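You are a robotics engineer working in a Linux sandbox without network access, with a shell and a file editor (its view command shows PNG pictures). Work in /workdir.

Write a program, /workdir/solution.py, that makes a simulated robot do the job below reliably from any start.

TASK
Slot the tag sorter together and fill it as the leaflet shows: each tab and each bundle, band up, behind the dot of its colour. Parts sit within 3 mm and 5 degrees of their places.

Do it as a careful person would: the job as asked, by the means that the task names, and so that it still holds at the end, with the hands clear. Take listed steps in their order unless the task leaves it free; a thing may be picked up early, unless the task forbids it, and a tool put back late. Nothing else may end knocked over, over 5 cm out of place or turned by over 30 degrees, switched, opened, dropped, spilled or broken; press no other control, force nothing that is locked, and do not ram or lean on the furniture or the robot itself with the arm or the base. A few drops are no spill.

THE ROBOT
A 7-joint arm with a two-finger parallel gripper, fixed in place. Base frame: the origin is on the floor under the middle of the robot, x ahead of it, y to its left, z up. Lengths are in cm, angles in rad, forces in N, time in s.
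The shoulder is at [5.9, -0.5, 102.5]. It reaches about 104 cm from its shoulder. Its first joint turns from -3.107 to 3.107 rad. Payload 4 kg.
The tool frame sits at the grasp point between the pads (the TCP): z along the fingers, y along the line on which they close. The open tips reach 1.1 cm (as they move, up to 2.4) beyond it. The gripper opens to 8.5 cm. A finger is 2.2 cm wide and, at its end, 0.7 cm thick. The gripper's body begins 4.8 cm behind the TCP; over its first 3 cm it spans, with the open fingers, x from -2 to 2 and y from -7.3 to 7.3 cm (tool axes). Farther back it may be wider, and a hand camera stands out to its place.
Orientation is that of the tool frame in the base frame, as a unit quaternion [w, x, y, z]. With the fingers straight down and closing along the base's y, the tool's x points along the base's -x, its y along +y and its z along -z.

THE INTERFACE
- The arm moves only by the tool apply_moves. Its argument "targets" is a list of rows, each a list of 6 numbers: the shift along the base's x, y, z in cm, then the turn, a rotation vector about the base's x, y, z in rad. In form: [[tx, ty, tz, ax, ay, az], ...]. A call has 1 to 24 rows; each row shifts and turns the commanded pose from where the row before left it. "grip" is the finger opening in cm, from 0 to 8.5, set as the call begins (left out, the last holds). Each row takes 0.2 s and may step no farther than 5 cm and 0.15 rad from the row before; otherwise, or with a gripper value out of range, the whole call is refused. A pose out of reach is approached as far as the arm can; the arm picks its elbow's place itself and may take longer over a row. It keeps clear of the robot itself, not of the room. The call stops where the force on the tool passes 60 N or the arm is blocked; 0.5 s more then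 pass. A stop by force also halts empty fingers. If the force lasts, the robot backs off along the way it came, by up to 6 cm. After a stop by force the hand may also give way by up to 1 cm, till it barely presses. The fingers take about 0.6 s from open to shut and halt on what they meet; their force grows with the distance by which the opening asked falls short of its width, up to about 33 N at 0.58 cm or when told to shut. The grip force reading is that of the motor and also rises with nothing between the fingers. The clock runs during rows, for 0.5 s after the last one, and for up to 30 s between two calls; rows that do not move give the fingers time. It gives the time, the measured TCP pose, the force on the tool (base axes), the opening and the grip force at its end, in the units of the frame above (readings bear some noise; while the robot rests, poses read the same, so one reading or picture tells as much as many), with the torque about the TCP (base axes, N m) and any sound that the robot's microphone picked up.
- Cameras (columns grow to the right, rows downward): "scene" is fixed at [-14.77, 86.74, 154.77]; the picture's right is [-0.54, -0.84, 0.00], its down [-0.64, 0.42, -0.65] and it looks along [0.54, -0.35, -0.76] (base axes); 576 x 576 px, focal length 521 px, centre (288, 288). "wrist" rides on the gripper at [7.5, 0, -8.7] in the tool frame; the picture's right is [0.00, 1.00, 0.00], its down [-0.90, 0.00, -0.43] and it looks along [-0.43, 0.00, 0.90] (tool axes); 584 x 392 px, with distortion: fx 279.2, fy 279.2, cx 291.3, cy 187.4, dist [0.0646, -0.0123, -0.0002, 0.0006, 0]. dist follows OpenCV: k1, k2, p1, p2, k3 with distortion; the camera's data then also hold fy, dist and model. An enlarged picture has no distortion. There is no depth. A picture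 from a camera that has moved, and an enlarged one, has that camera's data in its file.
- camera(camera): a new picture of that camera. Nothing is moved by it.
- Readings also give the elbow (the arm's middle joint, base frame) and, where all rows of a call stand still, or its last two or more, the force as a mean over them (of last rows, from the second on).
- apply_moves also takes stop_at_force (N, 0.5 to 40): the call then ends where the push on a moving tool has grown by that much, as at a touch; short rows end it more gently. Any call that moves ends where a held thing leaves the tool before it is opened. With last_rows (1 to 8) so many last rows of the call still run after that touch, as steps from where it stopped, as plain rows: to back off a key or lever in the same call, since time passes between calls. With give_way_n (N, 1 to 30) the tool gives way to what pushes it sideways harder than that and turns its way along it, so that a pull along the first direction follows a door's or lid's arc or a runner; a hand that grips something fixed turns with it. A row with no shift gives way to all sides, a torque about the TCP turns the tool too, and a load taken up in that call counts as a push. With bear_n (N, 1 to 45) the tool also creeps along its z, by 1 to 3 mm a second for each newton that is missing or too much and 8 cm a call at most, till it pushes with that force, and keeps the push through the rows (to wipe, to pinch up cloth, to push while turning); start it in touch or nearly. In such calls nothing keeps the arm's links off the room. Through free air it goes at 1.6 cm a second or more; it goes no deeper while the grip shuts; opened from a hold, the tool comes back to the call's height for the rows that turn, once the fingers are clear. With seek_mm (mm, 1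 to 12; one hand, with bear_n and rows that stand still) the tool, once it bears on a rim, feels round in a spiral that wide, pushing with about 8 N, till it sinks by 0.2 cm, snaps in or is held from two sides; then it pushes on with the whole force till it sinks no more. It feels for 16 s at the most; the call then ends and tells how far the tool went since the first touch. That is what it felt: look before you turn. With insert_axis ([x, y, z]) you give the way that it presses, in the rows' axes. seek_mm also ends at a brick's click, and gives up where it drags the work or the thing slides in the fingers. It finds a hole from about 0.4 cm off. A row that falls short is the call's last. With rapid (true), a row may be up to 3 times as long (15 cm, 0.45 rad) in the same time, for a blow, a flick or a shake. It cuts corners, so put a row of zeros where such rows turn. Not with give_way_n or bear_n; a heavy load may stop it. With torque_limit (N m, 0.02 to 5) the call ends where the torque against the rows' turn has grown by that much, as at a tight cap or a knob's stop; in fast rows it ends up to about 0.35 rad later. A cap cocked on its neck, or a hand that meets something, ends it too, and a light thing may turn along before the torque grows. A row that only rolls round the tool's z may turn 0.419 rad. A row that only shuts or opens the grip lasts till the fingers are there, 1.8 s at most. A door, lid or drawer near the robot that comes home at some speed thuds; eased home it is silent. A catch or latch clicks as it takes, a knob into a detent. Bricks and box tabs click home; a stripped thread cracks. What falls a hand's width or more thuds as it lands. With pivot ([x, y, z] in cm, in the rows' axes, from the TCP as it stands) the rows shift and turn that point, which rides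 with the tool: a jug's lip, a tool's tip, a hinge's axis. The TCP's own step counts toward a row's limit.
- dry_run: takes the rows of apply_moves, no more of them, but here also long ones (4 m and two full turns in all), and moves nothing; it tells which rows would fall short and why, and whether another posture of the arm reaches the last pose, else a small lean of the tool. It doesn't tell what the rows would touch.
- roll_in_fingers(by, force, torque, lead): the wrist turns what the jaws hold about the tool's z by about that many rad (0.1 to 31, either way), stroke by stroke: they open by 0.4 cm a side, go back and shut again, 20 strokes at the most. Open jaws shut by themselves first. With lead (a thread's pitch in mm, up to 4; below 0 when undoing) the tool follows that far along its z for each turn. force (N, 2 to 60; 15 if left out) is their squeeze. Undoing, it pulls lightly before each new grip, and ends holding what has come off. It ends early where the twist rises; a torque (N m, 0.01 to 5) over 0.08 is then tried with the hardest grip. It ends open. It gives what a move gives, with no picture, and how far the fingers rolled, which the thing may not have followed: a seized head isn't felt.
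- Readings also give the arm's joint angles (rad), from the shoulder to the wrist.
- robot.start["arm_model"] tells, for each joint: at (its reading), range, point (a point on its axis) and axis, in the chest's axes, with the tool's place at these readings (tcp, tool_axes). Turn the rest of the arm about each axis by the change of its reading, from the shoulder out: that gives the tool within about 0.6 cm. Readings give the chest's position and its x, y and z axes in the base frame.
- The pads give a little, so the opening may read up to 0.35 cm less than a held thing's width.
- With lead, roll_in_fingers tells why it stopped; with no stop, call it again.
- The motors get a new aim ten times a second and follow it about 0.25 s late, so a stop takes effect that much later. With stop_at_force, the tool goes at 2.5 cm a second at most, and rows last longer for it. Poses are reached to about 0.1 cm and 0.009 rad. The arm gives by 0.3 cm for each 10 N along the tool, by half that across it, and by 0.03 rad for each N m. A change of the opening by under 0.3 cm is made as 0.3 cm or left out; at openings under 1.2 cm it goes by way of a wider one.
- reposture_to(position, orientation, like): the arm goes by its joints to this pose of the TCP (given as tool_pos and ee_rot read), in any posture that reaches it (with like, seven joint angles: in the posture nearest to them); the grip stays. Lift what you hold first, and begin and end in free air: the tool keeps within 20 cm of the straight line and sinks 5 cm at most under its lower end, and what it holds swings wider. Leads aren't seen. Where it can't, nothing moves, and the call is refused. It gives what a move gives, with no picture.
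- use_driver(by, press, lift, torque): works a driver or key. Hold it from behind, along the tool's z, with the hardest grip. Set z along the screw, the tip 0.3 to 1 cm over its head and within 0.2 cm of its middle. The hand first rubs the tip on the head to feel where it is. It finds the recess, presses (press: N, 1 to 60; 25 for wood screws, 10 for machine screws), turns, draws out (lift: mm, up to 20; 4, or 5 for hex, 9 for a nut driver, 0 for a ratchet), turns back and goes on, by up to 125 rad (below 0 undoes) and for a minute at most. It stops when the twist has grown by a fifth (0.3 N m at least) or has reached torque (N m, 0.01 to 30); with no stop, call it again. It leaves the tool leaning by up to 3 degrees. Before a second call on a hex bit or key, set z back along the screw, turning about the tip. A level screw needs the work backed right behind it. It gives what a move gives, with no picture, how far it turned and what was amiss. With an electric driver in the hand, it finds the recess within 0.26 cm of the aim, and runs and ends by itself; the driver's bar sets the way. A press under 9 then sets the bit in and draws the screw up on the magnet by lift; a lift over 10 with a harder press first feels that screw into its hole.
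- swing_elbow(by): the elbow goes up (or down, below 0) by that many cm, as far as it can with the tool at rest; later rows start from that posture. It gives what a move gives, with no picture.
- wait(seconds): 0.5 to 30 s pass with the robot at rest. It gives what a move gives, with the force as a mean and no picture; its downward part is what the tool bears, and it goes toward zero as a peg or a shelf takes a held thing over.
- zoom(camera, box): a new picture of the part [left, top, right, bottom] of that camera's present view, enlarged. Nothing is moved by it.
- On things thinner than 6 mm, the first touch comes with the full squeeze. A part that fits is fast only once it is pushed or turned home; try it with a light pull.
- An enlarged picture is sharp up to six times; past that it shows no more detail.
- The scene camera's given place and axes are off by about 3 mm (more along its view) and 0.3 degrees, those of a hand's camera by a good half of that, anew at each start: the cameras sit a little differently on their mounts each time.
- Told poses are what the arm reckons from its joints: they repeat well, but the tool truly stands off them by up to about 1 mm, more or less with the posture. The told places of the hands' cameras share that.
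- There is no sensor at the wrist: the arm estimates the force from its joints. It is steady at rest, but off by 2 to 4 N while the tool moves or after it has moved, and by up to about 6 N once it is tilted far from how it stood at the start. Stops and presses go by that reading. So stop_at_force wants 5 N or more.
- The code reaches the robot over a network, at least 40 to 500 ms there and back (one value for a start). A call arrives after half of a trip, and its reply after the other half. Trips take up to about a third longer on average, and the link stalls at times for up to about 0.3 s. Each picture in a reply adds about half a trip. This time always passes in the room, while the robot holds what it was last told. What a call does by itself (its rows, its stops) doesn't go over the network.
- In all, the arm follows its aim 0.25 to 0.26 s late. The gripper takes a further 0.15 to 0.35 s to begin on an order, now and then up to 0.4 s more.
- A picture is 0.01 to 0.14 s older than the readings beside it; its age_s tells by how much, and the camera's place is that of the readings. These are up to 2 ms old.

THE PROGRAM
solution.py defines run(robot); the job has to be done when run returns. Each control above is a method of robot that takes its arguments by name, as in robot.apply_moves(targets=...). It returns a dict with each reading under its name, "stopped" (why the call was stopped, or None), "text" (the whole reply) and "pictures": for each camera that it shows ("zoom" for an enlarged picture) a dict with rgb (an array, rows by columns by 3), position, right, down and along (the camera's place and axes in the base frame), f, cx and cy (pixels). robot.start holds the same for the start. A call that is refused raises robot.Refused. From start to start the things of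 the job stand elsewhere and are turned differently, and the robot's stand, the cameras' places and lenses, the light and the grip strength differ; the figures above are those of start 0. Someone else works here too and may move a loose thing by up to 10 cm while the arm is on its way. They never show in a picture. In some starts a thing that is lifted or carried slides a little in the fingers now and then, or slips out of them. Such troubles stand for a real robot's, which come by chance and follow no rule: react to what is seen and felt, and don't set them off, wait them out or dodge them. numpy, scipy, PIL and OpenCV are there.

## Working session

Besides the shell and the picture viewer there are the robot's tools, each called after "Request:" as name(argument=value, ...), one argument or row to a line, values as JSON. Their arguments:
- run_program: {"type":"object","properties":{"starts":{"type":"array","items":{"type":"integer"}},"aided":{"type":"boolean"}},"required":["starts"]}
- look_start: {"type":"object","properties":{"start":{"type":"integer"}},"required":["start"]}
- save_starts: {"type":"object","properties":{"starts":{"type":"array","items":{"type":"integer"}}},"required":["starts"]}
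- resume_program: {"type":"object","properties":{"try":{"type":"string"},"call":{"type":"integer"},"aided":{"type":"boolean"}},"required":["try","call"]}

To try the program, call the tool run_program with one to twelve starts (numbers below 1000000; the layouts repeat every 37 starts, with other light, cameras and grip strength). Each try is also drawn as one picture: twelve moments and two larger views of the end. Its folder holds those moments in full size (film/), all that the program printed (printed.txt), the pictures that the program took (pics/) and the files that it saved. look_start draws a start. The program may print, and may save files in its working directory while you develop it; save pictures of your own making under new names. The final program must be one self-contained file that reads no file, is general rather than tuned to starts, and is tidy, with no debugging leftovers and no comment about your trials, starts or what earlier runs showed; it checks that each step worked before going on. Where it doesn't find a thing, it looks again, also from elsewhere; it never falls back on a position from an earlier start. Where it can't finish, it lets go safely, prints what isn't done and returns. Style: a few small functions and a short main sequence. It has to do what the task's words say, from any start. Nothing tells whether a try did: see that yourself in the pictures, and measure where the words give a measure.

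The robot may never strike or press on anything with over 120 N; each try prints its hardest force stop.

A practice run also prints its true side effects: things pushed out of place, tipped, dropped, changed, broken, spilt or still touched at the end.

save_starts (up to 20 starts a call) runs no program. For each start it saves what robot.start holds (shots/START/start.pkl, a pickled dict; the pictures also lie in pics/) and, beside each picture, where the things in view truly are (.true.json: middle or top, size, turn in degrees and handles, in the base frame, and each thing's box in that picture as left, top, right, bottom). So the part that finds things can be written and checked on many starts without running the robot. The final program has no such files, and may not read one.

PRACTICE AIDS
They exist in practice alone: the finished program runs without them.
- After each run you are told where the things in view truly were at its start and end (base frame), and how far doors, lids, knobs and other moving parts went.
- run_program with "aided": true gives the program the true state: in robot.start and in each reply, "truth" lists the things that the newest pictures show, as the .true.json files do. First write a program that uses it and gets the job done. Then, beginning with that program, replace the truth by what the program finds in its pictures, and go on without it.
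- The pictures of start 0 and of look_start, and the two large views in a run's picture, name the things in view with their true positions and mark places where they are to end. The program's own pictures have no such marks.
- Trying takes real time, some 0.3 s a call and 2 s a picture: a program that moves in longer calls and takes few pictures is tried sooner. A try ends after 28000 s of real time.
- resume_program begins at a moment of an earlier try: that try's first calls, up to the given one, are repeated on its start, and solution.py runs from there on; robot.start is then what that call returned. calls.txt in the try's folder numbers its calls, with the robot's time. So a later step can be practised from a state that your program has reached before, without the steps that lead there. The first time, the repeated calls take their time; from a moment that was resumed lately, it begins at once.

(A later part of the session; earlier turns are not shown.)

```bash
cd /workdir && cat p2_vision.py
```

```text
# ------------------------------------------------------------------ seeing

def camera_pose(picture):
    axes = np.array([picture[key] for key in ("right", "down", "along")], float).T
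    return frame(picture["position"], Rotation.from_matrix(axes).as_matrix())


def fingers_at(tool, opening):
    return [(shape, tool @ pose((0, side * (opening / 2 + gap + shape.thickness / 2), TIP - back)))
            for shape, gap, back in FINGER for side in (-1, 1)]


class View:
    """An undistorted picture with its camera's pose and the fingers that stand in it."""

    def __init__(self, picture, camera, fingers=(), cast=None):
        self.rgb = np.asarray(picture["rgb"], np.float32)
        self.camera = camera
        self.focal, self.centre = picture["f"], np.array([picture["cx"], picture["cy"]]) - 0.5
        self.size = np.array(self.rgb.shape[1::-1])
        self.fingers = list(fingers)
        logs = np.log(cv2.GaussianBlur(self.rgb, (0, 0), 0.7) + 8)
        red, green, blue = logs.transpose(2, 0, 1)
        self.light = logs.mean(2)
        chroma = np.dstack([red - green, (red + green) / 2 - blue])
        self.cast = np.median(chroma, axis=(0, 1)) - NEUTRAL if cast is None else cast
        self.chroma = chroma - np.float32(self.cast)
        self.smooth = np.sqrt(cv2.GaussianBlur(self.rgb, (0, 0), 1.0) + 8)

    def pixels(self, local):
        return self.centre + self.focal * local[..., :2] / np.maximum(local[..., 2:], 0.1)

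    def project(self, points):
        return self.pixels(apply(inverse(self.camera), points))

    def rays(self, pixels):
        flat = (np.atleast_2d(pixels) - self.centre) / self.focal
        return np.c_[flat, np.ones(len(flat))] @ self.camera[:3, :3].T

    def shows(self, points, blockers=(), margin=5):
        pixels = self.project(points)
        seen = ((pixels > margin) & (pixels < self.size - 1 - margin)).all(1)
        for shape, at in blockers:
            seen &= ~shape.hides(at, points, self.camera[:3, 3])
        for shape, at in self.fingers:
            seen &= ~shape.hides(at, points, self.camera[:3, 3], skin=-0.03)
        return seen

    @cached_property
    def free(self):
        """1 where the picture is clear of the fingers and of its own border, else 0."""
        free = np.zeros(self.light.shape, np.float32)
        free[1:-1, 1:-1] = 1
        for shape, at in self.fingers:
            hull = cv2.convexHull(np.int32(self.project(apply(at, shape.corners))))
            cv2.fillConvexPoly(free, hull, 0)
        return free

    @cached_property
    def edge_maps(self):
        """For 16 directions, how clear an edge (0 to 1) lies across each at each pixel."""
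        across, down = (cv2.Sobel(self.smooth, -1, *d, scale=1 / 8) for d in ((1, 0), (0, 1)))
        xx, yy, xy = (across ** 2).sum(2), (down ** 2).sum(2), (across * down).sum(2)
        maps = []
        for angle in np.arange(16, dtype=np.float32) * np.float32(np.pi / 8):
            lead = (xx - yy) / 2 * np.cos(angle) + xy * np.sin(angle)
            edge = np.maximum(np.sqrt(np.abs((xx + yy) / 2 + lead))
                              - np.sqrt(np.abs((xx + yy) / 2 - lead)), 0)
            ridge = np.maximum(edge - cv2.GaussianBlur(edge, (0, 0), 4) / 2, 0)
            maps.append(ridge / (ridge + FAINT))
        return np.array(maps, np.float16)

    @cached_property
    def masks(self):
        """For each name in CHROMA, the pixels that are nearest to it."""
        nearest = np.argmin([((self.chroma - np.float32(c)) ** 2).sum(2)
                             for c in CHROMA.values()], axis=0)
        lit = self.smooth.max(2) ** 2 > 55
        return {name: lit & (nearest == k) for k, name in enumerate(CHROMA)}


def sample(image, pixels):
    pixels = np.asarray(pixels, np.float32)
    pixels = pixels[None] if pixels.ndim == 2 else pixels
    return cv2.remap(image, pixels, None, cv2.INTER_LINEAR, borderMode=cv2.BORDER_REPLICATE)


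def find_dots(view):
    """Coloured spots with wood round them, as (colour, pixel)."""
    wood, dots = view.masks["wood"] | view.masks["pale"], []
    for colour in COLOURS:
        count, labels, stats, middles = cv2.connectedComponentsWithStats(
            view.masks[colour].astype(np.uint8))
        for k in range(1, count):
            left, top, width, height, area = stats[k]
            if area < 4 or min(left, top, *(view.size - [left + width, top + height])) < 5:
                continue
            box = np.s_[top - 5:top + height + 5, left - 5:left + width + 5]
            blob = (labels[box] == k).astype(np.uint8)
            near, far = (cv2.dilate(blob, np.ones((n, n))) > 0 for n in (5, 9))
            if wood[box][far & ~near].mean() > 0.35:
                dots.append((colour, middles[k]))
    return dots


def find_row(view):
    """The sorter's pose and the order of its colours, from five evenly spaced dots.

    The leaflet's printed dots are too small: they seem to lie far below the table.
    """
    dots, rows = find_dots(view), []
    if len(dots) < len(DOTS):
        return None
    rays = view.rays([pixel for _, pixel in dots])
    flat = rays / np.maximum(-rays[:, 2:], 0.05)
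    for first, last in itertools.permutations(range(len(dots)), 2):
        step = (flat[last] - flat[first]) / 4
        gaps = np.linalg.norm(flat[first] + np.arange(5)[:, None, None] * step - flat, axis=2)
        order = [dots[k][0] for k in gaps.argmin(1)]
        if len(set(order)) < 5 or gaps.min(1).max() > 0.08 * np.linalg.norm(step):
            continue
        middle = view.camera[:3, 3] + PITCH / np.linalg.norm(step) * flat[gaps.argmin(1)].mean(0)
        at = pose(middle, np.arctan2(step[1], step[0]) * UP) @ pose(-DOTS[2])
        wood = np.float32(view.masks["wood"] | view.masks["pale"])
        behind, before = (sample(wood, view.project(apply(at, DOTS + [0, side, 0]))).mean()
                          for side in (3.6, -3.0))
        if behind > max(before, 0.5) and at[2, 3] > LOWEST_TABLE:
            rows.append((at, order))
    return max(rows, key=lambda row: row[0][2, 3], default=None)


def dot_sightings(views, at, order, slack):
    """The dots seen within `slack` cm of where they are expected, as (view, dot, pixel)."""
    found = []
    for view in views:
        for colour, pixel in find_dots(view):
            dot = DOTS[order.index(colour)]
            towards = apply(at, dot) - view.camera[:3, 3]
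            rim = apply(at, [start for start, _ in ring(dot, 0.9)])
            if (np.linalg.norm(np.cross(towards, unit(view.rays(pixel)[0]))) < slack
                    and view.shows(rim).all()):
                found.append((view, dot, pixel))
    return found


def calibrate(views, at, order):
    """How the hand camera sits on its mount, and the sorter's pose, from the dots."""
    sightings = dot_sightings(views, at, order, 1.5)
    if len(sightings) < 2 * len(views):
        raise Trouble("too few dots were seen to measure the base")

    def unpack(x):
        return pose(x[:3], x[3:6]), at @ pose(x[6:9], x[9] * UP)

    def errors(x):
        fix, base = unpack(x)
        misses = []
        for view, dot, pixel in sightings:
            local = apply(inverse(view.camera @ fix) @ base, dot)
            misses += list((view.pixels(local) - pixel) * local[2] / view.focal / 0.03)
        return np.r_[misses, x[:3] / 0.2, x[3:6] / 0.004]

    return unpack(least_squares(errors, np.zeros(10), loss="soft_l1", x_scale="jac").x)


class Outline:
    """The edge points of some shapes, fixed in one frame, as far as one view shows them."""

    def __init__(self, view, pieces, at, blockers, floor):
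        self.view = view
        points = np.vstack([apply(place, shape.points) for shape, place in pieces])
        tangents = np.vstack([shape.tangents @ place[:3, :3].T for shape, place in pieces])
        world = apply(at, points)
        seen = view.shows(world, [*blockers, *((shape, at @ place) for shape, place in pieces)])
        seen &= world[:, 2] > floor
        along = view.project(apply(at, points + 0.01 * tangents)) - view.project(world)
        self.points, self.normals = points[seen], unit(along[seen] + 1e-9) @ [[0, 1], [-1, 0]]

    def motion(self, at):
        """The points in the camera's frame, and how they go with six small moves of `at`."""
        local = inverse(self.view.camera) @ at
        moves = [np.broadcast_to(axis, self.points.shape) for axis in np.eye(3)]
        moves += [np.cross(axis, self.points) for axis in np.eye(3)]
        return apply(local, self.points), np.array(moves) @ local[:3, :3].T

    def rates(self, at):
        """Pixels, and the pixels that each point goes across its edge for each of the moves."""
        points, moves = self.motion(at)
        pixels = self.view.pixels(points)
        shifts = (self.view.pixels(points + 1e-4 * moves) - pixels) / 1e-4
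        return pixels, (shifts * self.normals).sum(2).T

    def scores(self, at, trials, weights):
        """For each trial move, how much of the outline lies on edges of its direction."""
        maps = self.view.edge_maps
        bins = np.round(np.arctan2(*self.normals.T[::-1]) * len(maps) / np.pi).astype(int) % len(maps)
        points, moves = self.motion(at)
        totals = []
        for some in np.array_split(trials, len(trials) // 500 + 1):
            pixels = self.view.pixels(points + np.tensordot(some, moves, 1))
            x, y = np.clip(pixels + 0.5, 0, self.view.size - 1).astype(int).transpose(2, 0, 1)
            totals.append(maps[bins, y, x] @ weights)
        return np.concatenate(totals)

    def misses(self, pixels, width):
        """How far across each point the strongest near edge lies, and its strength (0 to 1)."""
        steps = np.arange(-width - 1, width + 1.01, 0.25)
        line = sample(self.view.smooth, pixels[:, None] + steps[:, None] * self.normals[:, None])
        edge = np.linalg.norm(line[:, 6:] - line[:, :-6], axis=2) / 1.5
        peaks = (edge[:, 1:-1] >= edge[:, 2:]) & (edge[:, 1:-1] > edge[:, :-2])
        strength = peaks * edge[:, 1:-1] / (edge[:, 1:-1] + FAINT)
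        steps = steps[4:-4]
        best = (strength * (1 - 0.3 * (steps / width) ** 2)).argmax(1)
        return steps[best], strength[np.arange(len(best)), best]


def say_of(rates, span):
    """Weights that give each free move the same say, however few points show it."""
    scaled = rates * span
    say = np.sum(scaled @ np.linalg.inv(scaled.T @ scaled + 50 * np.eye(6)) * scaled, axis=1)
    return say / max(say.sum(), 1e-9)


def search(outlines, at, span, spread):
    """The pose within `span` of `at` that lays the outlines best on edges."""
    rates = [outline.rates(at)[1] for outline in outlines]
    weights = np.split(say_of(np.vstack(rates), span), np.cumsum([len(r) for r in rates])[:-1])
    counts = span * np.percentile(np.abs(np.vstack(rates)), 97, axis=0) / 1.5
    while np.prod(2 * np.ceil(counts) + 1) > 30000:
        counts /= 1.1
    trials = np.array(list(itertools.product(
        *(np.linspace(-s, s, 2 * int(np.ceil(n)) + 1) for s, n in zip(span, counts)))))
    scores = sum(outline.scores(at, trials, w) for outline, w in zip(outlines, weights))
    best = trials[(scores - 0.01 * ((trials / spread) ** 2).sum(1)).argmax()]
    return at @ pose(best[:3], best[3:])


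def fit(pieces, start, views, span, spread, blockers=(), floor=0):
    """Lays the edges of `pieces`, fixed in a frame near `start`, on the edges in the views.

    `span` is how far to search and `spread` how far off `start` is expected to
    be, as three shifts and three turns in its frame. Returns the frame's pose
    and the share of the outline that lies on edges.
    """
    def outlines(at):
        found = [Outline(view, pieces, at, blockers, floor) for view in views]
        return [outline for outline in found if len(outline.points) > 10]

    span, spread, seen = np.array(span, float), np.array(spread, float), outlines(start)
    at = search(seen, start, span, spread) if seen else start
    seen = outlines(at)
    if not seen:
        return start, 0.0
    for width in (4, 3, 2, 2, 2):
        pixels, rates = zip(*(outline.rates(at) for outline in seen))
        miss, strength = np.hstack([o.misses(p, width) for o, p in zip(seen, pixels)])
        rates, moved, step = np.vstack(rates), offset(start, at), np.zeros(6)
        for _ in range(4):
            weights = strength ** 2 / (1 + ((miss - rates @ step) / (0.4 * width)) ** 2) ** 2 / 2
            step = np.linalg.solve(rates.T * weights @ rates + np.diag(spread ** -2),
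                                   rates.T * weights @ miss - moved / spread ** 2)
        at = at @ pose(step[:3], step[3:])
    return at, say_of(rates, span) @ ((strength > 0.4) & (np.abs(miss) < 1.6))


def patches(views, names, centre, level, shape):
    """Poses of patches like the top of `shape`, on the plane `level` over `centre`.

    The views vote on where they see the colours `names` on that plane: what
    stands higher or lower shifts from view to view and drops out.
    """
    cell = 0.125
    x, y = np.meshgrid(np.arange(-52, 52, cell), np.arange(-28, 28, cell))
    grid = apply(centre, np.dstack([x, y, np.full_like(x, level - 0.2)]))
    votes, voters = np.zeros((2, *x.shape))
    for view in views:
        pixels = view.project(grid)
        seen = sample(view.free, pixels) > 0.99
        mask = cv2.dilate(np.float32(sum(view.masks[name] for name in names)), np.ones((3, 3)))
        votes += seen * sample(mask, pixels)
        voters += seen
    widest = shape.thickness + 2.2
    disc = cv2.getStructuringElement(cv2.MORPH_ELLIPSE, (int(widest / cell) | 1,) * 2)
    for share in (0.95, 0.8, 0.6):
        agreed = np.uint8((voters >= 2) & (votes >= share * voters))
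        agreed = cv2.morphologyEx(agreed, cv2.MORPH_CLOSE, np.ones((4, 4)))
        agreed = cv2.morphologyEx(agreed, cv2.MORPH_TOPHAT, disc)
        for contour in cv2.findContours(agreed, cv2.RETR_EXTERNAL, cv2.CHAIN_APPROX_SIMPLE)[0]:
            middle, size, angle = cv2.minAreaRect(contour)
            if abs(max(size) * cell - shape.length) < 1 + shape.length / 8 and min(size) * cell < widest:
                yaw = np.radians(angle + 90 * (size[1] > size[0]))
                middle = np.array(middle) * cell + (x[0, 0], y[0, 0])
                yield centre @ pose((*middle, level), yaw * UP)
```

```bash
cd /workdir && cat p3_arm.py && cat p4_job.py
```

```text
# ----------------------------------------------------------------- the arm

class Arm:
    """Moves the tool to poses and takes pictures with the hand camera."""

    def __init__(self, robot):
        self.robot, self.reading = robot, robot.start
        self.aim = self.tool        # the commanded pose, which the rows start from
        self.shoulder = np.add(robot.start["chest position"], robot.start["arm_model"]["point"][1])
        self.lens = robot.start["pictures"]["wrist"]
        self.mount, self.cast = MOUNT, None
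        self.load, self.hold = None, None   # the held shape and its pose in the tool's frame

    @property
    def tool(self):
        axes = Rotation.from_quat(np.roll(self.reading["ee_rot"], -1)).as_matrix()
        return frame(self.reading["tool_pos"], axes)

    @property
    def lowest(self):
        """The held part's foot, or else the fingertips, in the tool's frame."""
        return apply(self.hold, self.load.foot) if self.load else TIP * UP

    def azimuth(self, point):
        return np.arctan2(*(point - self.shoulder)[1::-1])

    def stretch(self, tool):
        return np.linalg.norm(apply(tool, -WRIST * UP) - self.shoulder)

    def leaned(self, tool, limit=EASY_REACH, about=None):
        """The pose, leaned towards the robot as far as it takes to reach it."""
        about = apply(tool, self.lowest) if about is None else about
        axis = unit(np.cross(about - self.shoulder, UP))
        for _ in range(240):
            if self.stretch(tool) <= limit:
                return tool
            tool = turned_about(tool, about, 0.004 * axis)
        raise Trouble("out of reach")

    def path_to(self, goal, step):
        """Poses from the aim to `goal` that take the lowest point along a straight line."""
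        start, end = apply(self.aim, self.lowest), apply(goal, self.lowest)
        turn = turn_of(goal @ inverse(self.aim))
        count = int(max(np.linalg.norm(end - start) / step, np.linalg.norm(turn) / 0.12)) + 1
        return [self.aim] + [
            self.leaned(pose(share * (end - start)) @ turned_about(self.aim, start, share * turn), REACH)
            for share in np.arange(1, count + 1) / count]

    def run_rows(self, path, **options):
        """Sends the path. Tells whether the tool went all the way."""
        rows = [[*(b - a)[:3, 3], *turn_of(b @ inverse(a))] for a, b in zip(path, path[1:])]
        for first in range(0, len(rows), 24):
            self.reading = self.robot.apply_moves(
                targets=np.array(rows[first:first + 24]).tolist(), **options)
            if self.reading["stopped"] or "out of reach" in self.reading["text"]:
                self.aim = self.tool
                return False
        error = offset(path[-1], self.tool)
        if np.linalg.norm(error[:3]) < 0.25 and np.linalg.norm(error[3:]) < 0.015:
            self.aim = path[-1] @ pose(error[:3] / 4, error[3:] / 4)
        else:       # pressing on something, the tool stays behind its aim
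            self.aim = path[-1] if "stop_at_force" in options else self.tool
        return True

    def check_hold(self):
        if self.load and self.reading["grip_width"] < self.load.thickness - 0.25:
            self.load = None
            raise Trouble("it slipped out of the fingers")

    def move(self, goal, step=3.3, **options):
        """Goes to `goal` through free air."""
        for _ in range(3):
            arrived = self.run_rows(self.path_to(goal, step), **options)
            self.check_hold()
            if arrived:
                return
            if self.reading["stopped"] and "left the tool" not in self.reading["stopped"]:
                raise Trouble(f"the arm was stopped: {self.reading['stopped']}")
        raise Trouble("the arm does not get there")

    def follow(self, path, force):
        """Goes slowly along `path`. Tells whether it touched something on the way."""
        arrived = self.run_rows([self.aim, *path], stop_at_force=force)
        self.check_hold()
        if arrived and np.linalg.norm(offset(self.aim, self.tool)[:3]) > 0.25:
            self.move(self.tool)
            return True
        return not arrived

    def feel(self, goal, force, step=0.45):
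        return self.follow(self.path_to(goal, step)[1:], force)

    def trim(self, goal):
        """Takes out what the last move to `goal` has missed it by."""
        for _ in range(2):
            error = offset(self.tool, goal)
            if np.abs(error[:2]).max() < 0.06 and np.abs(error[3:]).max() < 0.005:
                return
            self.aim = self.tool
            self.move(goal)

    def grip(self, opening):
        self.reading = self.robot.apply_moves(targets=[[0.0] * 6], grip=opening)

    def look(self, points=None):
        """A view of the hand camera, enlarged round `points` if there are any."""
        self.reading = self.robot.wait(seconds=0.5)
        size = np.array(self.lens["rgb"].shape[1::-1], float)
        middle, half = size / 2, size / 2
        if points is not None:
            local = apply(inverse(self.tool @ self.mount), points)
            pixels = (self.lens["cx"], self.lens["cy"]) + self.lens["f"] * local[:, :2] / local[:, 2:]
            low, high = np.clip([pixels.min(0) - 30, pixels.max(0) + 30], 0, size)
            half = half * max(1 / 3, *((high - low) / size))
            middle = np.clip((low + high) / 2, half, size - half)
        reply = self.robot.zoom(camera="wrist", box=np.r_[middle - half, middle + half].tolist())
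        self.reply = reply
        fingers = fingers_at(self.tool, self.reading["grip_width"])
        return View(reply["pictures"]["zoom"], self.tool @ self.mount, fingers, self.cast)

    def viewpoint(self, target, yaw, distance, tilt=(0, 0, 0), floor=0):
        """A tool pose that shows `target`, turned by `tilt` from upright, and stays over `floor`."""
        upright = pose(turn=yaw * UP) @ DOWNWARD
        for back in np.arange(distance, distance + 30):
            tool = pose(target - apply(upright @ self.mount, back * CLEAR_RAY)) @ upright
            tool = self.leaned(turned_about(tool, target, tilt), about=target)
            if apply(tool, self.lowest)[2] >= floor:
                break
        return tool


# ----------------------------------------------------------------- the job

class Job:
    """What is known of the sorter and its parts, and the steps that put them together."""

    def __init__(self, robot):
        self.robot, self.arm = robot, Arm(robot)
        self.sorter, self.order, self.steps = None, None, []

    @property
    def parts(self):
        return [part for step in self.steps for part in step]

    @property
    def overhead(self):
        """A height that is clear of all parts, wherever they stand."""
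        return self.sorter[2, 3] + BUNDLE.shape.height + 1.5

    @property
    def ahead(self):
        return self.arm.azimuth(self.sorter[:3, 3])

    def facing(self, at):
        """The pose of a part, or that turned half round, as the wrist can best take it."""
        behind = abs(wrap(yaw_of(at) - self.ahead - np.pi / 6)) > np.pi / 2
        return at @ pose(turn=np.pi * behind * UP)

    def goal(self, part):
        return self.facing(self.sorter @ part.place)

    def solids(self, but=()):
        """The base and the parts with a known place, as (shape, pose)."""
        return [(BASE, self.sorter)] + [
            (part.kind.shape, self.goal(part) if part.seated else part.at) for part in self.parts
            if part not in but and (part.seated or part.at is not None)]

    def rise(self, height):
        """Lifts the lowest point of the hand, or of what it holds, straight up to `height`."""
        missing = height - apply(self.arm.aim, self.arm.lowest)[2]
        if missing > 0.3:
            self.arm.move(self.arm.leaned(raised(self.arm.aim, missing)))

    def view(self, target, yaw, distance, tilt=(0, 0, 0), points=None):
        floor = self.overhead + (6 if self.arm.load else 0)
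        self.rise(floor)
        self.arm.move(self.arm.viewpoint(target, yaw, distance, tilt, floor))
        return self.arm.look(points)

    # -- finding the sorter

    def lookouts(self):
        """Wide views from the hand: first where the base is thought to be, then all round."""
        arm = self.arm
        picture = self.robot.camera(camera="scene")["pictures"]["scene"]
        hint = find_row(View(picture, camera_pose(picture)))
        level = apply(arm.tool, arm.lowest)[2]
        for at in (hint and hint[0], self.sorter):
            if at is not None:
                target = apply(at, DOTS[2])
                arm.move(arm.viewpoint(target, arm.azimuth(target), 34, 0.25 * at[:3, 0], level - 5))
                yield arm.look()
        first = arm.azimuth(arm.tool[:3, 3])
        for azimuth in first + 0.6 * np.array([0, -1, -2, -3, -2, -1, 0, 1, 2, 3]):
            if abs(azimuth) < 2.4:
                post = pose((*arm.shoulder[:2], level + 6), azimuth * UP)
                arm.move(post @ pose((45, 0, 0), (0, -0.5, 0)) @ DOWNWARD)
                yield arm.look()

    def find_sorter(self):
        """Finds the base by its dots; returns the view that showed it."""
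        for view in self.lookouts():
            found = find_row(view)
            if found:
                at, self.order = found
                if self.sorter is not None:     # it still lies at the same height
                    eye = view.camera[:3, 3]
                    at[:3, 3] = eye + (at[:3, 3] - eye) * (self.sorter[2, 3] - eye[2]) / (at[2, 3] - eye[2])
                self.sorter = at
                return view
        raise Trouble("the base is not to be found")

    def prepare(self):
        """Finds the sorter, measures the hand camera against its dots and looks for the parts."""
        arm = self.arm
        twist = arm.reading["joint angles"][6]
        for _ in range(2):
            arm.move(turned_about(arm.aim, arm.aim[:3, 3], -twist / 2 * UP), grip=TAB.opening)
        views = [self.find_sorter()]
        wood = views[0].project(apply(self.sorter, DOTS * (1, 0, 0)))
        arm.cast = views[0].cast + np.median(sample(views[0].chroma, wood)[0], 0) - CHROMA["wood"]
        self.steps = leaflet(self.order)
        middle, along = apply(self.sorter, DOTS[2]), self.sorter[:3, 0]
        for turn, distance, tilt in ((-1, 34, 0), (-1, 22, 0.3), (0, 22, -0.15), (1, 22, 0.3), (1, 34, 0)):
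            views.append(self.view(middle, self.ahead + turn * np.pi / 2, distance, tilt * along,
                                   apply(self.sorter, DOTS)))
        wide = self.survey_views()
        fix, self.sorter = calibrate(views + wide, self.sorter, self.order)
        arm.mount = arm.mount @ fix
        for view in wide:
            view.camera = view.camera @ fix
        self.find_parts(wide)

    def track(self, views, held=()):
        """Measures the sorter anew. Tells whether it is still about where it was."""
        walls = [part for part in self.steps[0] if part.seated]
        pieces = [(BASE, HERE)] + [(WALL.shape, part.place) for part in walls]
        at, quality = fit(pieces, self.sorter, views, (0.5, 0.5, 0, 0, 0, 0.012),
                          (0.3, 0.3, 0.001, 1e-4, 1e-4, 0.006), [*self.solids(walls)[1:], *held])
        if quality > 0.6:
            self.sorter = at
        return quality > 0.6

    def regain(self):
        """Finds the sorter again after it has been moved."""
        self.rise(self.overhead + 10)
        self.track([self.find_sorter()])
        if not self.track([self.view(self.sorter[:3, 3], self.ahead, 24, 0.4 * self.sorter[:3, 0])]):
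            raise Trouble("the sorter does not look as it should")

    # -- finding the parts

    def views_round(self, point):
        """Views of a place from above and from all sides."""
        azimuth = self.arm.azimuth(point)
        axes = pose(turn=azimuth * UP)[:3, :3]
        return [self.view(point, azimuth + turn, 27, axes @ (across, along, 0)) for turn, across, along in
                ((-1, 0.4, -0.1), (-1, 0.2, -0.5), (0, 0, -0.25), (1, -0.2, -0.5), (1, -0.4, -0.1), (0, 0, 0.25))]

    def survey_views(self, shift=0):
        places = [(x, -5) for x in (-35, -12, 12, 35)] + [(x, 7) for x in (30, 10, -10, -30)]
        return [self.view(apply(self.sorter, (x, y + np.sign(y) * shift, 0)), self.ahead, 32 + shift,
                          -y / 32 * self.sorter[:3, 0]) for x, y in places]

    def find_parts(self, views):
        """Gives each loose part the place where the views show it standing, if they do."""
        for part in self.parts:
            part.at = None
        for kind in (BUNDLE, WALL, DIVIDER, TAB):
            loose = [part for part in self.parts if part.kind is kind and not part.seated]
            for colour in dict.fromkeys(part.colour for part in loose):
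                wanted = [part for part in loose if part.colour == colour]
                found = self.candidates(views, kind, colour)[:len(wanted)]
                found.sort(key=lambda at: np.linalg.norm(at[:3, 3] - self.arm.shoulder))
                for part, at in zip(wanted, found):
                    part.at = self.facing(at)

    def candidates(self, views, kind, colour):
        """Poses where something like this part stands, the likeliest first."""
        shape, solids, found = kind.shape, self.solids(), []
        rail = 0.25 * (kind is TAB)     # a tab stands on the mat or sits on a rail
        names = [colour] if colour else ["wood", "pale", *COLOURS]

        def is_new(at):
            return all(other.distance(there, [apply(at, shape.foot / 2)]) > 0.6
                       for other, there in solids)

        level = shape.height - BASE_HEIGHT + rail
        for guess in filter(is_new, patches(views, names, self.sorter, level, shape)):
            at, quality = fit([(shape, HERE)], guess, views, (0.9, 0.7, rail, 0, 0, 0.6 / shape.length),
                              (1, 1, 0.02 + rail, 0.005, 0.005, 0.3), solids, self.sorter[2, 3] - 0.5)
            if quality > 0.76 and is_new(at):
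                found.append((quality, at))
                solids.append((shape, at))
        return [at for _, at in sorted(found, key=lambda item: -item[0])]

    def measure(self, part, guess, rise=0.3):
        """The part's pose from two close views, or None if it is not near `guess`."""
        shape, top = part.kind.shape, guess[:3, 3]
        towards = guess[:3, 0] * np.sign(np.cross(guess[:3, 0], UP) @ (self.arm.shoulder - top))
        upright = self.arm.viewpoint(top, yaw_of(guess), 18, floor=self.overhead)
        lean = max(upright[:3, 2] @ np.cross(UP, towards), 0)
        points = apply(guess, np.clip(shape.corners, -9, 9))
        views = [self.view(top, yaw_of(guess), 18, tilt * towards, points) for tilt in (lean + 0.35, 0)]
        rest = self.solids([part]), self.sorter[2, 3] - 0.5
        at, _ = fit([(shape, HERE)], guess, views, (0.7, 0.6, rise, 0, 0, 0.4 / shape.length),
                    (1, 1, 1, 0.02, 0.002, 0.3), *rest)
        at, quality = fit([(shape, HERE)], at, views, (0.08, 0.08, 0.08, 0.1, 0.016, 0),
                          (0.2, 0.2, 0.2, 0.06, shape.length / 4000, 0.05), *rest)
        return at if quality > 0.68 and self.has_colour(part, at, views[-1]) else None

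    def has_colour(self, part, at, view):
        top = apply(at, np.outer(np.linspace(-1, 1, 9), (1.2, 0, 0)))
        names = [part.colour] if part.colour else ["wood", "pale"]
        mask = np.float32(sum(view.masks[name] for name in names))
        return sample(mask, view.project(top)).mean() > 0.3

    def locate(self, part):
        """Measures the part where it was last seen; failing that, looks for it everywhere."""
        for shift in (None, 0, 5):
            if shift is not None:
                self.find_parts(self.survey_views(shift))
            if part.at is not None:
                part.at = self.measure(part, part.at)
            if part.at is not None:
                return
        raise Trouble("it is not to be found standing anywhere")

    # -- moving a part

    def plan_grasp(self, part):
        """The pose to tip the part to, and its pose in the tool's frame, so that all is in reach."""
        kind, plans = part.kind, []
        foot = apply(part.at, kind.shape.foot + 0.6 * UP)
        lean = np.arcsin(part.at[2, 1])
        entry = raised(self.goal(part), kind.entry + 0.6)
        for roll, pitch in itertools.product(np.arange(-6, 6.5, 0.5), range(-28, 29, 2)):
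            tipped = turned_about(part.at, foot, (np.radians(roll) - lean) * part.at[:3, 0])
            grasp = pose(-kind.depth * UP, (0, np.radians(pitch), 0)) @ DOWNWARD @ pose(-TIP * UP)
            stretch = max(self.arm.stretch(at @ grasp) for at in (tipped @ pose(2 * UP), entry))
            cost = (3 * abs(roll) + 0.15 * abs(pitch) + 4 * max(stretch - EASY_REACH, 0)
                    + 100 * max(stretch - REACH + 0.1, 0))
            plans.append((cost, tipped, inverse(grasp)))
        return min(plans, key=lambda plan: plan[0])[1:]

    def finger_room(self, part):
        """How near the open fingers would come to other things when they take the part."""
        tool = part.at @ pose(-part.kind.depth * UP) @ DOWNWARD @ pose(-TIP * UP)
        points = np.vstack([apply(at, shape.points)
                            for shape, at in fingers_at(tool, part.kind.opening)[:4]])
        return min(shape.distance(at, points) for shape, at in self.solids([part]))

    def take(self, part):
        arm, kind = self.arm, part.kind
        tipped, hold = self.plan_grasp(part)
        tool = tipped @ inverse(hold)
        arm.move(arm.leaned(raised(tool, self.overhead - tipped[2, 3] + kind.depth)), grip=kind.opening)
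        arm.move(tipped @ pose((kind.depth + 1) * UP) @ inverse(hold))
        if arm.feel(tool, 10) and arm.tool[2, 3] > tool[2, 3] + 0.3:
            raise Trouble("the fingers met something on their way round it")
        arm.grip(0)
        if abs(arm.reading["grip_width"] - kind.shape.thickness) > 0.25:
            raise Trouble("the fingers did not close on its faces")
        x, _, z, _, pitch, _ = offset(arm.tool @ hold, tipped)
        arm.load, arm.hold = kind.shape, hold @ pose((x, 0, z), (0, pitch, 0))
        arm.move(tipped @ pose(2 * UP) @ inverse(hold), step=0.6)

    def carry(self, part, goal):
        """Takes the held part to above `goal`, higher than all that stands along the way."""
        arm, shape = self.arm, part.kind.shape
        way = np.linspace(apply(arm.tool, arm.lowest), goal[:3, 3], 30)
        height = 2 + max(at[2, 3] for other, at in self.solids([part])
                         if other.distance(at, way * (1, 1, 0) + at[2, 3] * UP) < shape.length / 2 + 3)
        self.rise(height)
        above = raised(goal, height + shape.height - goal[2, 3])
        arm.move(arm.leaned(above @ inverse(arm.hold)))

    def see_hold(self, view, loose):
        """Measures how the part sits in the fingers, as it may have slid down."""
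        arm = self.arm
        at, quality = fit([(arm.load, HERE)], arm.tool @ arm.hold @ pose(-0.5 * UP), [view],
                          (0.25, 0.1, 1.0, 0, 0.03 * loose, 0),
                          (0.08, 0.1, 1.0, 0.004, 0.004 + 0.02 * loose, 0.006))
        if quality > 0.6:
            arm.hold = inverse(arm.tool) @ at

    def line_up(self, part, nudge, loose):
        """Brings the held part to just over its seat and looks at both; returns the seat."""
        arm = self.arm
        for _ in range(3):
            arm.feel(raised(self.goal(part), part.kind.entry + 1.6) @ inverse(arm.hold), 8)
            view = arm.look()
            self.see_hold(view, loose)
            if self.track([view], [(arm.load, arm.tool @ arm.hold)]):
                seat = self.goal(part) @ pose((*nudge, 0))
                over = raised(seat, part.kind.entry + 0.5 + 0.5 * loose) @ inverse(arm.hold)
                arm.feel(over, 8)
                arm.trim(arm.leaned(over, REACH))
                return seat
            self.regain()
            self.carry(part, self.goal(part))
        raise Trouble("its seat does not look as it should")

    def push_home(self, seat):
        """Lowers the held part into `seat`, rubbing it lengthwise if an end rides up.

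        Tells whether it went all the way.
        """
        arm = self.arm
        for rub, slack in ((0, 0.15), (0.25, 0.3)):
            if rub:
                pressed = raised(arm.tool @ arm.hold, -0.5)
                arm.follow([pressed @ pose((x, 0, 0)) @ inverse(arm.hold)
                            for x in rub * np.sin(np.arange(17) * np.pi / 8)], 30)
            arm.feel(raised(seat, -0.8) @ inverse(arm.hold), 12, step=0.35)
            if (arm.tool @ arm.hold)[2, 3] < seat[2, 3] + slack:
                return True
        return False

    def let_go(self, part):
        arm = self.arm
        if arm.load:
            part.at, arm.load = arm.tool @ arm.hold, None
        arm.grip(part.kind.opening)
        arm.move(raised(arm.aim, part.kind.depth + 0.8), step=1.2)

    def insert(self, part):
        """Seats the held part, shifting it a little after each jam."""
        for attempt, nudge in enumerate([(0, 0), (0, 0), *part.kind.nudges]):
            if self.push_home(self.line_up(part, nudge, attempt > 0)):
                return
        raise Trouble("it jams in its seat")

    def put_back(self, part, source):
        """Stands the held part where it was taken from."""
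        self.carry(part, source)
        self.arm.feel(raised(source, -0.5) @ inverse(self.arm.hold), 10)

    # -- checking

    def sits(self, part, at):
        middle = pose(part.kind.shape.foot / 2)
        error = offset(self.goal(part) @ middle, at @ middle)
        return np.linalg.norm(error[:3]) < 0.25 and np.linalg.norm(error[3:]) < 0.07

    def confirm(self, part, views):
        """Sees whether the part is in its place, with a closer look if the views leave a doubt."""
        goal = self.goal(part)
        at, quality = fit([(part.kind.shape, HERE)], goal, views, (0.3, 0.3, 0, 0, 0, 0),
                          (0.3, 0.3, 0.02, 0.01, 0.005, 0.03), self.solids([part]))
        if quality < 0.7 or np.linalg.norm(offset(goal, at)[:3]) > 0.18:
            at = self.measure(part, goal)
            if at is None:
                at = self.measure(part, raised(goal, part.kind.entry / 2), part.kind.entry / 2 + 0.3)
        part.at, part.seated = at, at is not None and self.sits(part, at)

    def inspect(self, part):
        yaw, tilt = yaw_of(self.goal(part)), 0.4 * self.sorter[:3, 0]
        views = [self.view(self.goal(part)[:3, 3] - 2 * UP, yaw, 20, tilt)]
        if not self.track(views, [(part.kind.shape, self.goal(part))]):
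            self.regain()
        self.confirm(part, views)

    def inspect_all(self):
        views = [self.view(apply(self.sorter, (x, 0, 4)), self.ahead, 26, tilt * self.sorter[:3, 0])
                 for x, tilt in ((-11, 0.45), (0, 0.45), (11, 0.45), (11, 0), (0, 0), (-11, 0))]
        if not self.track(views):
            self.regain()
        for part in self.parts:
            self.confirm(part, views)

    # -- the steps

    def install(self, part):
        """One try at taking the part to its place."""
        source = None
        try:
            self.locate(part)
            if self.sits(part, part.at):
                part.seated = True
                return
            source = part.at
            self.take(part)
            part.at = None
            self.carry(part, self.goal(part))
            self.insert(part)
            self.let_go(part)
            self.inspect(part)
        except Trouble as trouble:
            print(f"{part}: {trouble}")
            if self.arm.load:
                self.put_back(part, source)
            part.at = source
            self.let_go(part)

    def do_step(self, step):
        """Seats all parts of one step of the leaflet: free ones first, and near ones first."""
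        tries = dict.fromkeys(step, 0)

        def turn(part):
            if part.at is None:
                return tries[part], 1, 0
            distance = np.linalg.norm(part.at[:3, 3] - self.arm.shoulder)
            return tries[part] // 2, -min(self.finger_room(part), 0.3), distance

        while not all(part.seated for part in step):
            part = min((part for part in step if not part.seated), key=turn)
            tries[part] += 1
            if tries[part] > 5:
                raise Trouble(f"gave up on the {part}")
            self.install(part)

    def withdraw(self):
        """Leaves the hand empty, above the work and back from it."""
        if self.arm.load:
            self.arm.feel(raised(self.arm.aim, -20), 8)
            self.arm.load = None
            self.arm.grip(BUNDLE.opening)
        if self.sorter is not None:
            self.rise(self.overhead + 8)


def run(robot):
    job = Job(robot)
    try:
        job.prepare()
        for _ in range(3):
            for step in job.steps:
                job.do_step(step)
            job.inspect_all()
            if all(part.seated for part in job.parts):
                break
    except (Trouble, robot.Refused) as trouble:
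        print(f"Stopped: {trouble}")
    job.withdraw()
    missing = [str(part) for part in job.parts if not part.seated] if job.parts else ["anything"]
    print(f"Not in place: {', '.join(missing)}" if missing else "The sorter is built and filled.")
```

```bash
cd /workdir && cat tmp/hunt.py && cat tmp/d5.py tmp/d6.py && cat dev_tail.py dev_drop.py dev.py
```

```text
def evidence(views, colour, corner, size, solids):
    """For each cell of a box in space: how far the views agree on an edge, wood or `colour` there."""
    grid = corner + CELL * np.indices(size).transpose(1, 2, 3, 0).reshape(-1, size[2], 3)
    total = 0
    for view in views:
        wood = view.masks["wood"] | view.masks["pale"]
        layers = np.dstack([view.edge_maps.max(0), wood, view.masks.get(colour, wood), wood | True])
        layers = cv2.dilate(np.float32(layers), np.ones((2, 2))) * view.free[..., None] if 0 else cv2.GaussianBlur(np.float32(layers), (0, 0), 0.7) * view.free[..., None]
        total = total + sample(layers, view.project(grid))
    edges, wood, coloured = (total[..., k] / np.maximum(total[..., 3], 3) for k in range(3))
    gaps = np.min([shape.gaps(at, grid) for shape, at in solids if shape.distance(at,grid[::97,::9])<3] + [grid[..., 2] - corner[2]-0.3], axis=0)
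    return [v.reshape(size) for v in (edges, wood, coloured, gaps)]
CELL=0.2
from scipy import ndimage
def guesses(kind, colour, views, centre, solids, rng, keep=25):
    shape=kind.shape
    size=(130,130,56); corner=centre-(13,13,BASE_HEIGHT+0.5)
    edges,wood,coloured,gaps=evidence(views,colour,corner,size,solids)
    lines=np.float32(edges**2*(gaps>0.2))*2
    near=lines+ndimage.gaussian_filter(lines,1.5)
    inside=np.minimum(gaps+0.1,0)*4
    vol=np.float32([near+inside, wood**2+inside, coloured**2+inside])
    vol[:,[0,-1]]=vol[:,:,[0,-1]]=vol[:,:,:,-1]=0
    rim=shape.points[::max(1,len(shape.points)//48)]
    body=rng.uniform(-.9,.9,(32,3))*shape.half+shape.foot/2
    pts=np.vstack([rim,body])-shape.foot/2
    layer=np.r_[np.zeros(len(rim),int),1+(body[:,2]>-kind.coloured)]
    weight=1/np.bincount(layer)[layer]
    def score(p,R):
        idx=np.clip((p[:,None]+np.float32(pts/CELL)@np.float32(R.as_matrix()).transpose(0,2,1)+.5).astype(np.int32),0,np.array(size)-1)
        return vol[layer,idx[...,0],idx[...,1],idx[...,2]]@weight
    lead=vol[2 if kind is TAB else 1]
    seeds=np.argwhere((lead>0.6)&(gaps>0.1))
    if not len(seeds): return []
    n=40000
    p=np.float32(seeds[rng.integers(len(seeds),size=n)]); R=Rotation.from_quat(rng.normal(size=(n,4))); s=score(p,R)
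    for k in range(120):
        sig=rng.choice([1,.4,.15],(len(p),1))
        p2=np.float32(p+rng.normal(size=p.shape)*sig*1.0/CELL); R2=Rotation.from_rotvec(rng.normal(size=p.shape)*sig*0.35)*R; s2=score(p2,R2)
        b=s2>s; p[b]=p2[b]; R=Rotation.from_quat(np.where(b[:,None],R2.as_quat(),R.as_quat())); s=np.maximum(s,s2)
        o=np.argsort(-s)[:max(int(len(s)*.93),1500)]; p,R,s=p[o],R[o],s[o]
    out=[]
    for pi,Ri,si in zip(p,R.as_matrix(),s):
        at=frame(corner+CELL*pi,Ri)@pose(-shape.foot/2)
        if all(shape.gaps(o,apply(at,shape.corners)).max()>0.6 for _,o in out): out.append((si,at))
        if len(out)>=keep: break
    return out
THR=0.5
def variants(shape, at):
    middle = pose(shape.foot / 2)
    turns = range(4) if abs(shape.length - shape.height) < 1 else (0, 2)
    return [at @ middle @ pose(turn=(0, k * np.pi / 2, 0)) @ inverse(middle) for k in turns]
def colour_share(kind, colour, at, views, solids):
    shape=kind.shape
    body=np.array(list(itertools.product((-.8,-.3,.3,.8),(-.6,.6),np.linspace(-.85,.85,8))))*shape.half+shape.foot/2
    pts=apply(at,body); hits=[]
    for v in views:
        wood=v.masks['wood']|v.masks['pale']; seen=v.shows(pts,solids); px=v.project(pts)
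        good=np.where(body[:,2]>-kind.coloured,sample(np.float32(v.masks.get(colour,wood)),px)[0],sample(np.float32(wood|v.masks.get(colour,wood)),px)[0])
        hits+=list(good[seen])
    return np.mean(hits) if hits else 0
def refine(kind, at, views, solids, span=0.15):
    s=kind.shape; r=span/max(s.half)
    return fit([(s,HERE)],at,views,(span,span,span,r,r,r),(1,1,1,.3,.3,.3),solids)
exec(open('dev.py').read()); exec(open('tmp/hunt.py').read())
cases=pickle.load(open('tmp/cases.pkl','rb')); cache={}
def case(k):
    r,i,name=cases[k]
    if r not in cache: cache.clear(); cache[r]=data(r)
    D=cache[r]; d=D[i]; views=[view_of(x) for x in D[i-5:i+1]]; kind=kind_of(name); colour=name.split()[0] if ' ' in name else ''
    solids=[(BASE,d['sorter'])]+[(kind_of(n).shape,at) for n,at,se in d['parts'] if at is not None]
    T=[np.array(x['centre']) for x in d['truth'] if x['name'].endswith(kind.name) and x['name'].startswith(colour)]
    T=[t for t in T if min(sh.distance(at,[t]) for sh,at in solids)>0]
    return kind,colour,views,d['point'],solids,T
if __name__=='__main__':
  for k in map(int,sys.argv[1:]):
    kind,colour,views,c,solids,T=case(k); t=time.time()
    G=guesses(kind,colour,views,c,solids,np.random.default_rng(0))
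    e=np.array([min([np.linalg.norm(apply(at,kind.shape.foot/2)-t_) for t_ in T]+[99]) for _,at in G])
    print(k,cases[k][2],'%.0fs'%(time.time()-t),np.array([s for s,_ in G[:4]]),'err',e[:6],'first ok',np.flatnonzero(e<.5)[:1],flush=True)
__name__='x'; exec(open('tmp/d5.py').read())
ims=[]
for k in map(int,sys.argv[1:]):
    kind,colour,views,c,solids,T=case(k); t=time.time()
    G=guesses(kind,colour,views,c,solids,np.random.default_rng(0))
    R=sorted([refine(kind,at,views,solids) for _,at in G],key=lambda r:-r[1])
    q1=[q for _,q in R[:3]]
    R=sorted([refine(kind,a,views,solids) for at,_ in R[:3] for a in variants(kind.shape,at)],key=lambda r:-r[1])
    at,q=R[0]; mid=apply(at,kind.shape.foot/2)
    e=min([mid-t_ for t_ in T]+[np.full(3,99)],key=np.linalg.norm)
    print(k,cases[k][2],'%.0fs'%(time.time()-t),np.array(q1),np.array([q for _,q in R[:6]]),'col %.2f'%colour_share(kind,colour,at,views,solids),'err',e,'up',at[2,:3],flush=True)
    v=views[1]; im=draw(v,[(kind.shape,HERE)],at,solids,scale=2); top=v.project(at[:3,3])*2; cv2.circle(im,tuple(int(x) for x in top),4,(0,255,0),-1)
    x,y=np.int32(v.project(mid)*2); im=np.pad(im,((128,128),(128,128),(0,0)))[y:y+256,x:x+256].copy(); cv2.putText(im,str(k),(3,15),0,.6,(255,255,0),2); ims.append(im)
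save(ims,5)


# ======================= DEV LOGGING (not in the final program)
import pickle, functools, traceback, time as _t
np.set_printoptions(precision=2, suppress=True, linewidth=200)
_LOG = open('log.txt', 'w'); _D = []; _J = [None]; _stack = []
def _log(*a):
    print('%6.1f' % _J[0].arm.reading['time_s'] if _J[0] else '', ' ' * len(_stack), *a, file=_LOG, flush=True)
def _d6(a, b):
    o = offset(a, b); return np.r_[o[:3], np.degrees(o[3:])]
def _wrap(cls, name, after=None, before=False):
    f = getattr(cls, name)
    @functools.wraps(f)
    def g(self, *a, **k):
        if before: _log(name.upper(), *[x for x in a if isinstance(x, Part)])
        _stack.append(name)
        try: r = f(self, *a, **k)
        finally: _stack.pop()
        if after: after(self, r, *a, **k)
        return r
    setattr(cls, name, g)
_init = Job.__init__
def _i(self, robot): _init(self, robot); _J[0] = self
Job.__init__ = _i
_zoom = [None]
def _look(self, v, *a):
    r = self.reading; p = dict(self.reply['pictures']['zoom']); p['rgb'] = cv2.imencode('.png', np.asarray(p['rgb']))[1]; j = _J[0]
    _D.append(dict(tag='/'.join(_stack), pic=p, tool=self.tool, mount=self.mount, cast=v.cast, width=r['grip_width'], truth=self.reply.get('truth'), before=_B[0], t=r['time_s'],
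                   q=r['joint angles'], elbow=r['elbow'], hold=self.hold if self.load else None, sorter=j.sorter, parts=[(str(q), q.at, q.seated) for q in j.parts]))
_wrap(Arm, 'look', _look)
_B = [None]; _look0 = Arm.look
def _l(self, *a): _B[0] = self.tool; return _look0(self, *a)
Arm.look = _l
_fit = fit
def fit(pieces, start, views, span, spread, *a, **k):
    at, q = _fit(pieces, start, views, span, spread, *a, **k)
    if 'candidates' not in _stack: _log('fit', _stack[-1], 'pic', len(_D) - 1, _d6(start, at), 'q %.2f' % q)
    return at, q
def _rows(self, ok, path, **o):
    r = self.reading
    if not ok or np.abs(offset(path[-1], self.tool)[:3]).max() > .2:
        t = [l for l in r['text'].split('\n') if 'reach' in l]
        _log('rows', _stack[-2:], str(r['stopped'])[:40], t[0][:90] if t else '', 'left', _d6(self.tool, path[-1])[:3], 'F', r['force'], 'w', r['grip_width'], *(['q', r['joint angles'], 'elbow', r['elbow'], 'tcp', r['tool_pos'], str(r['stopped'])[15:90]] if r['stopped'] and 'force' not in r['stopped'] else []))
_wrap(Arm, 'run_rows', _rows)
_wrap(Arm, 'trim', lambda s, r, goal: _log('trim', _d6(goal, s.tool)))
def _truth(self):
    T = self.reading.get('truth')
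    if not T or not self.load: return ''
    at = self.tool @ self.hold; c = apply(at, self.load.foot / 2)
    x = min((x for x in T if 'centre' in x), key=lambda x: np.linalg.norm(x['centre'] - c))
    return ('truth', x['name'], (x['centre'] - c) @ at[:3, :3], x.get('tilt'))
def _push(self, ok, seat): _log('push', ok, _d6(seat, self.arm.tool @ self.arm.hold), *_truth(self.arm))
_wrap(Job, 'push_home', _push)
_wrap(Job, 'see_hold', lambda s, r, *a: _log('hold', *_truth(s.arm)) if _truth(s.arm) else None)
_wrap(Job, 'take', lambda s, r, p: _log('took', 'w', s.arm.reading['grip_width'], 'pitch %.0f' % np.degrees(np.arcsin(s.arm.hold[0, 2])), 'roll %.1f' % np.degrees(np.arcsin(s.arm.tool[2, 1])), *_truth(s.arm)))
_wrap(Job, 'prepare', lambda s, r: _log('mount', _d6(MOUNT, s.arm.mount), 'sorter', s.sorter[:3, 3], '%.2f' % np.degrees(yaw_of(s.sorter)), s.order, 'cast', s.arm.cast))
_wrap(Job, 'find_parts', lambda s, r, v: _log('found', *['%s(%.1f,%.1f,%.1f)' % (str(p)[:3], *offset(s.sorter, p.at)[:3]) if p.at is not None else 'NO ' + str(p) for p in s.parts if not p.seated]))
_wrap(Job, 'confirm', lambda s, r, p, v: None if p.seated else _log('NOT SEATED', p, None if p.at is None else _d6(s.goal(p), p.at)))
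for _n in ('install', 'regain', 'put_back', 'inspect_all', 'survey_views', 'find_sorter'): _wrap(Job, _n, before=True)
for _n in ('measure', 'track', 'candidates', 'carry', 'line_up', 'let_go', 'inspect'): _wrap(Job, _n)
for _n in ('move', 'feel'): _wrap(Arm, _n)
_print = print
def print(*a, **k):
    _print(*a, **k)
    if 'file' not in k: _log('PRINT', *a)
_run = run
def run(robot):
    t = _t.process_time()
    try: _run(robot)
    except Exception: _log(traceback.format_exc()); raise
    finally:
        _log('cpu %.0f s, %d pictures' % (_t.process_time() - t, len(_D))); pickle.dump(_D, open('data.pkl', 'wb'))

# ======================= DEV: injected drops
_P = dict(wall=0.0, divider=0.34, tab=0.4, bundle=0.4); _COLLECT = True
_rng = [None]; _dropped = set(); _carry = Job.carry
def _c(self, part, goal):
    arm = self.arm
    if _rng[0] is None: _rng[0] = np.random.default_rng(int(abs(self.sorter[0, 3] * 1e6)) % 100000)
    rng = _rng[0]
    if part in _dropped or _stack[-1] != 'install' or rng.random() > _P[part.kind.name]: return _carry(self, part, goal)
    _dropped.add(part); moves = []; move = Arm.move; aim = arm.aim
    def fake(s, g, **k): moves.extend(s.path_to(g, 0.5)[1:]); s.aim = g
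    Arm.move = fake; _carry(self, part, goal); Arm.move = move; arm.aim = aim
    up = sum(np.linalg.norm((m - aim)[:2, 3]) < 0.3 for m in moves)
    n = min(int(rng.uniform(0.6 * up, up + 24)), len(moves) - 1)
    if n > up: arm.move(moves[up])
    t = moves[n]; t = arm.leaned(turned_about(t, apply(t, arm.lowest), (*rng.normal(0, 0.08, 2), 0)), REACH)
    arm.move(t); _log('DROP', part, 'at', offset(self.sorter, arm.tool @ arm.hold)[:3])
    arm.grip(part.kind.shape.thickness + 1.2); arm.run_rows(arm.path_to(moves[min(n + 8, len(moves) - 1)], 3.3), grip=0); arm.grip(0)
    if _COLLECT:
        arm.load = None; p = apply(t, TIP * UP); p[2] = self.sorter[2, 3]
        part.at = None; _stack.append('lost:' + str(part)); self.views_round(p); _stack.pop(); _D[-1]['point'] = p
        part.seated = True; part.place = raised(part.place, -60); raise _Skip()
    arm.check_hold()
Job.carry = _c
class _Skip(Exception): pass
_install = Job.install
def _in(self, part):
    try: _install(self, part)
    except _Skip: pass
Job.install = _in
if _COLLECT: Job.inspect_all = lambda self: None
import pickle,sys,time
for f in ('p1_geom','p2_vision'): exec(open(f'/workdir/{f}.py').read())
np.set_printoptions(precision=2,suppress=True,linewidth=170)
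def draw(view,pieces,at,blockers=(),floor=0,scale=1,im=None,col=(255,0,255)):
    o=Outline(view,pieces,at,blockers,floor)
    if im is None: im=cv2.resize(view.rgb.astype(np.uint8),None,fx=scale,fy=scale,interpolation=cv2.INTER_CUBIC)
    for p in view.project(apply(at,o.points)):
        q=(p+.5)*scale-.5; cv2.circle(im,(int(q[0]*16),int(q[1]*16)),12,col,-1,cv2.LINE_AA,4)
    return im
def d6(a,b):
    m=inverse(a)@b; return np.r_[m[:3,3],np.degrees(turn_of(m))]
def data(run): return pickle.load(open(f'/workdir/runs/{run}/data.pkl','rb'))
def view_of(d,mount=None):
    p=dict(d['pic']); p['rgb']=cv2.imdecode(p['rgb'],1)
    return View(p,d['tool']@(d['mount'] if mount is None else mount),fingers_at(d['tool'],d['width']),d['cast'])
def kind_of(n): return [k for k in (WALL,DIVIDER,TAB,BUNDLE) if n.endswith(k.name)][0]
def true_pose(x): return pose(np.array(x['centre'])+UP*kind_of(x['name']).shape.height/2,np.radians(x['yaw'])*UP)
def save(ims,cols=2,name='m1'):
    h=max(i.shape[0] for i in ims); w=max(i.shape[1] for i in ims)
    ims=[np.pad(i,((0,h-i.shape[0]),(0,w-i.shape[1]),(0,0))) for i in ims]
    while len(ims)%cols: ims.append(ims[0]*0)
    cv2.imwrite(f'/workdir/tmp/{name}.png',np.vstack([np.hstack(ims[k:k+cols]) for k in range(0,len(ims),cols)])[...,::-1])
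```

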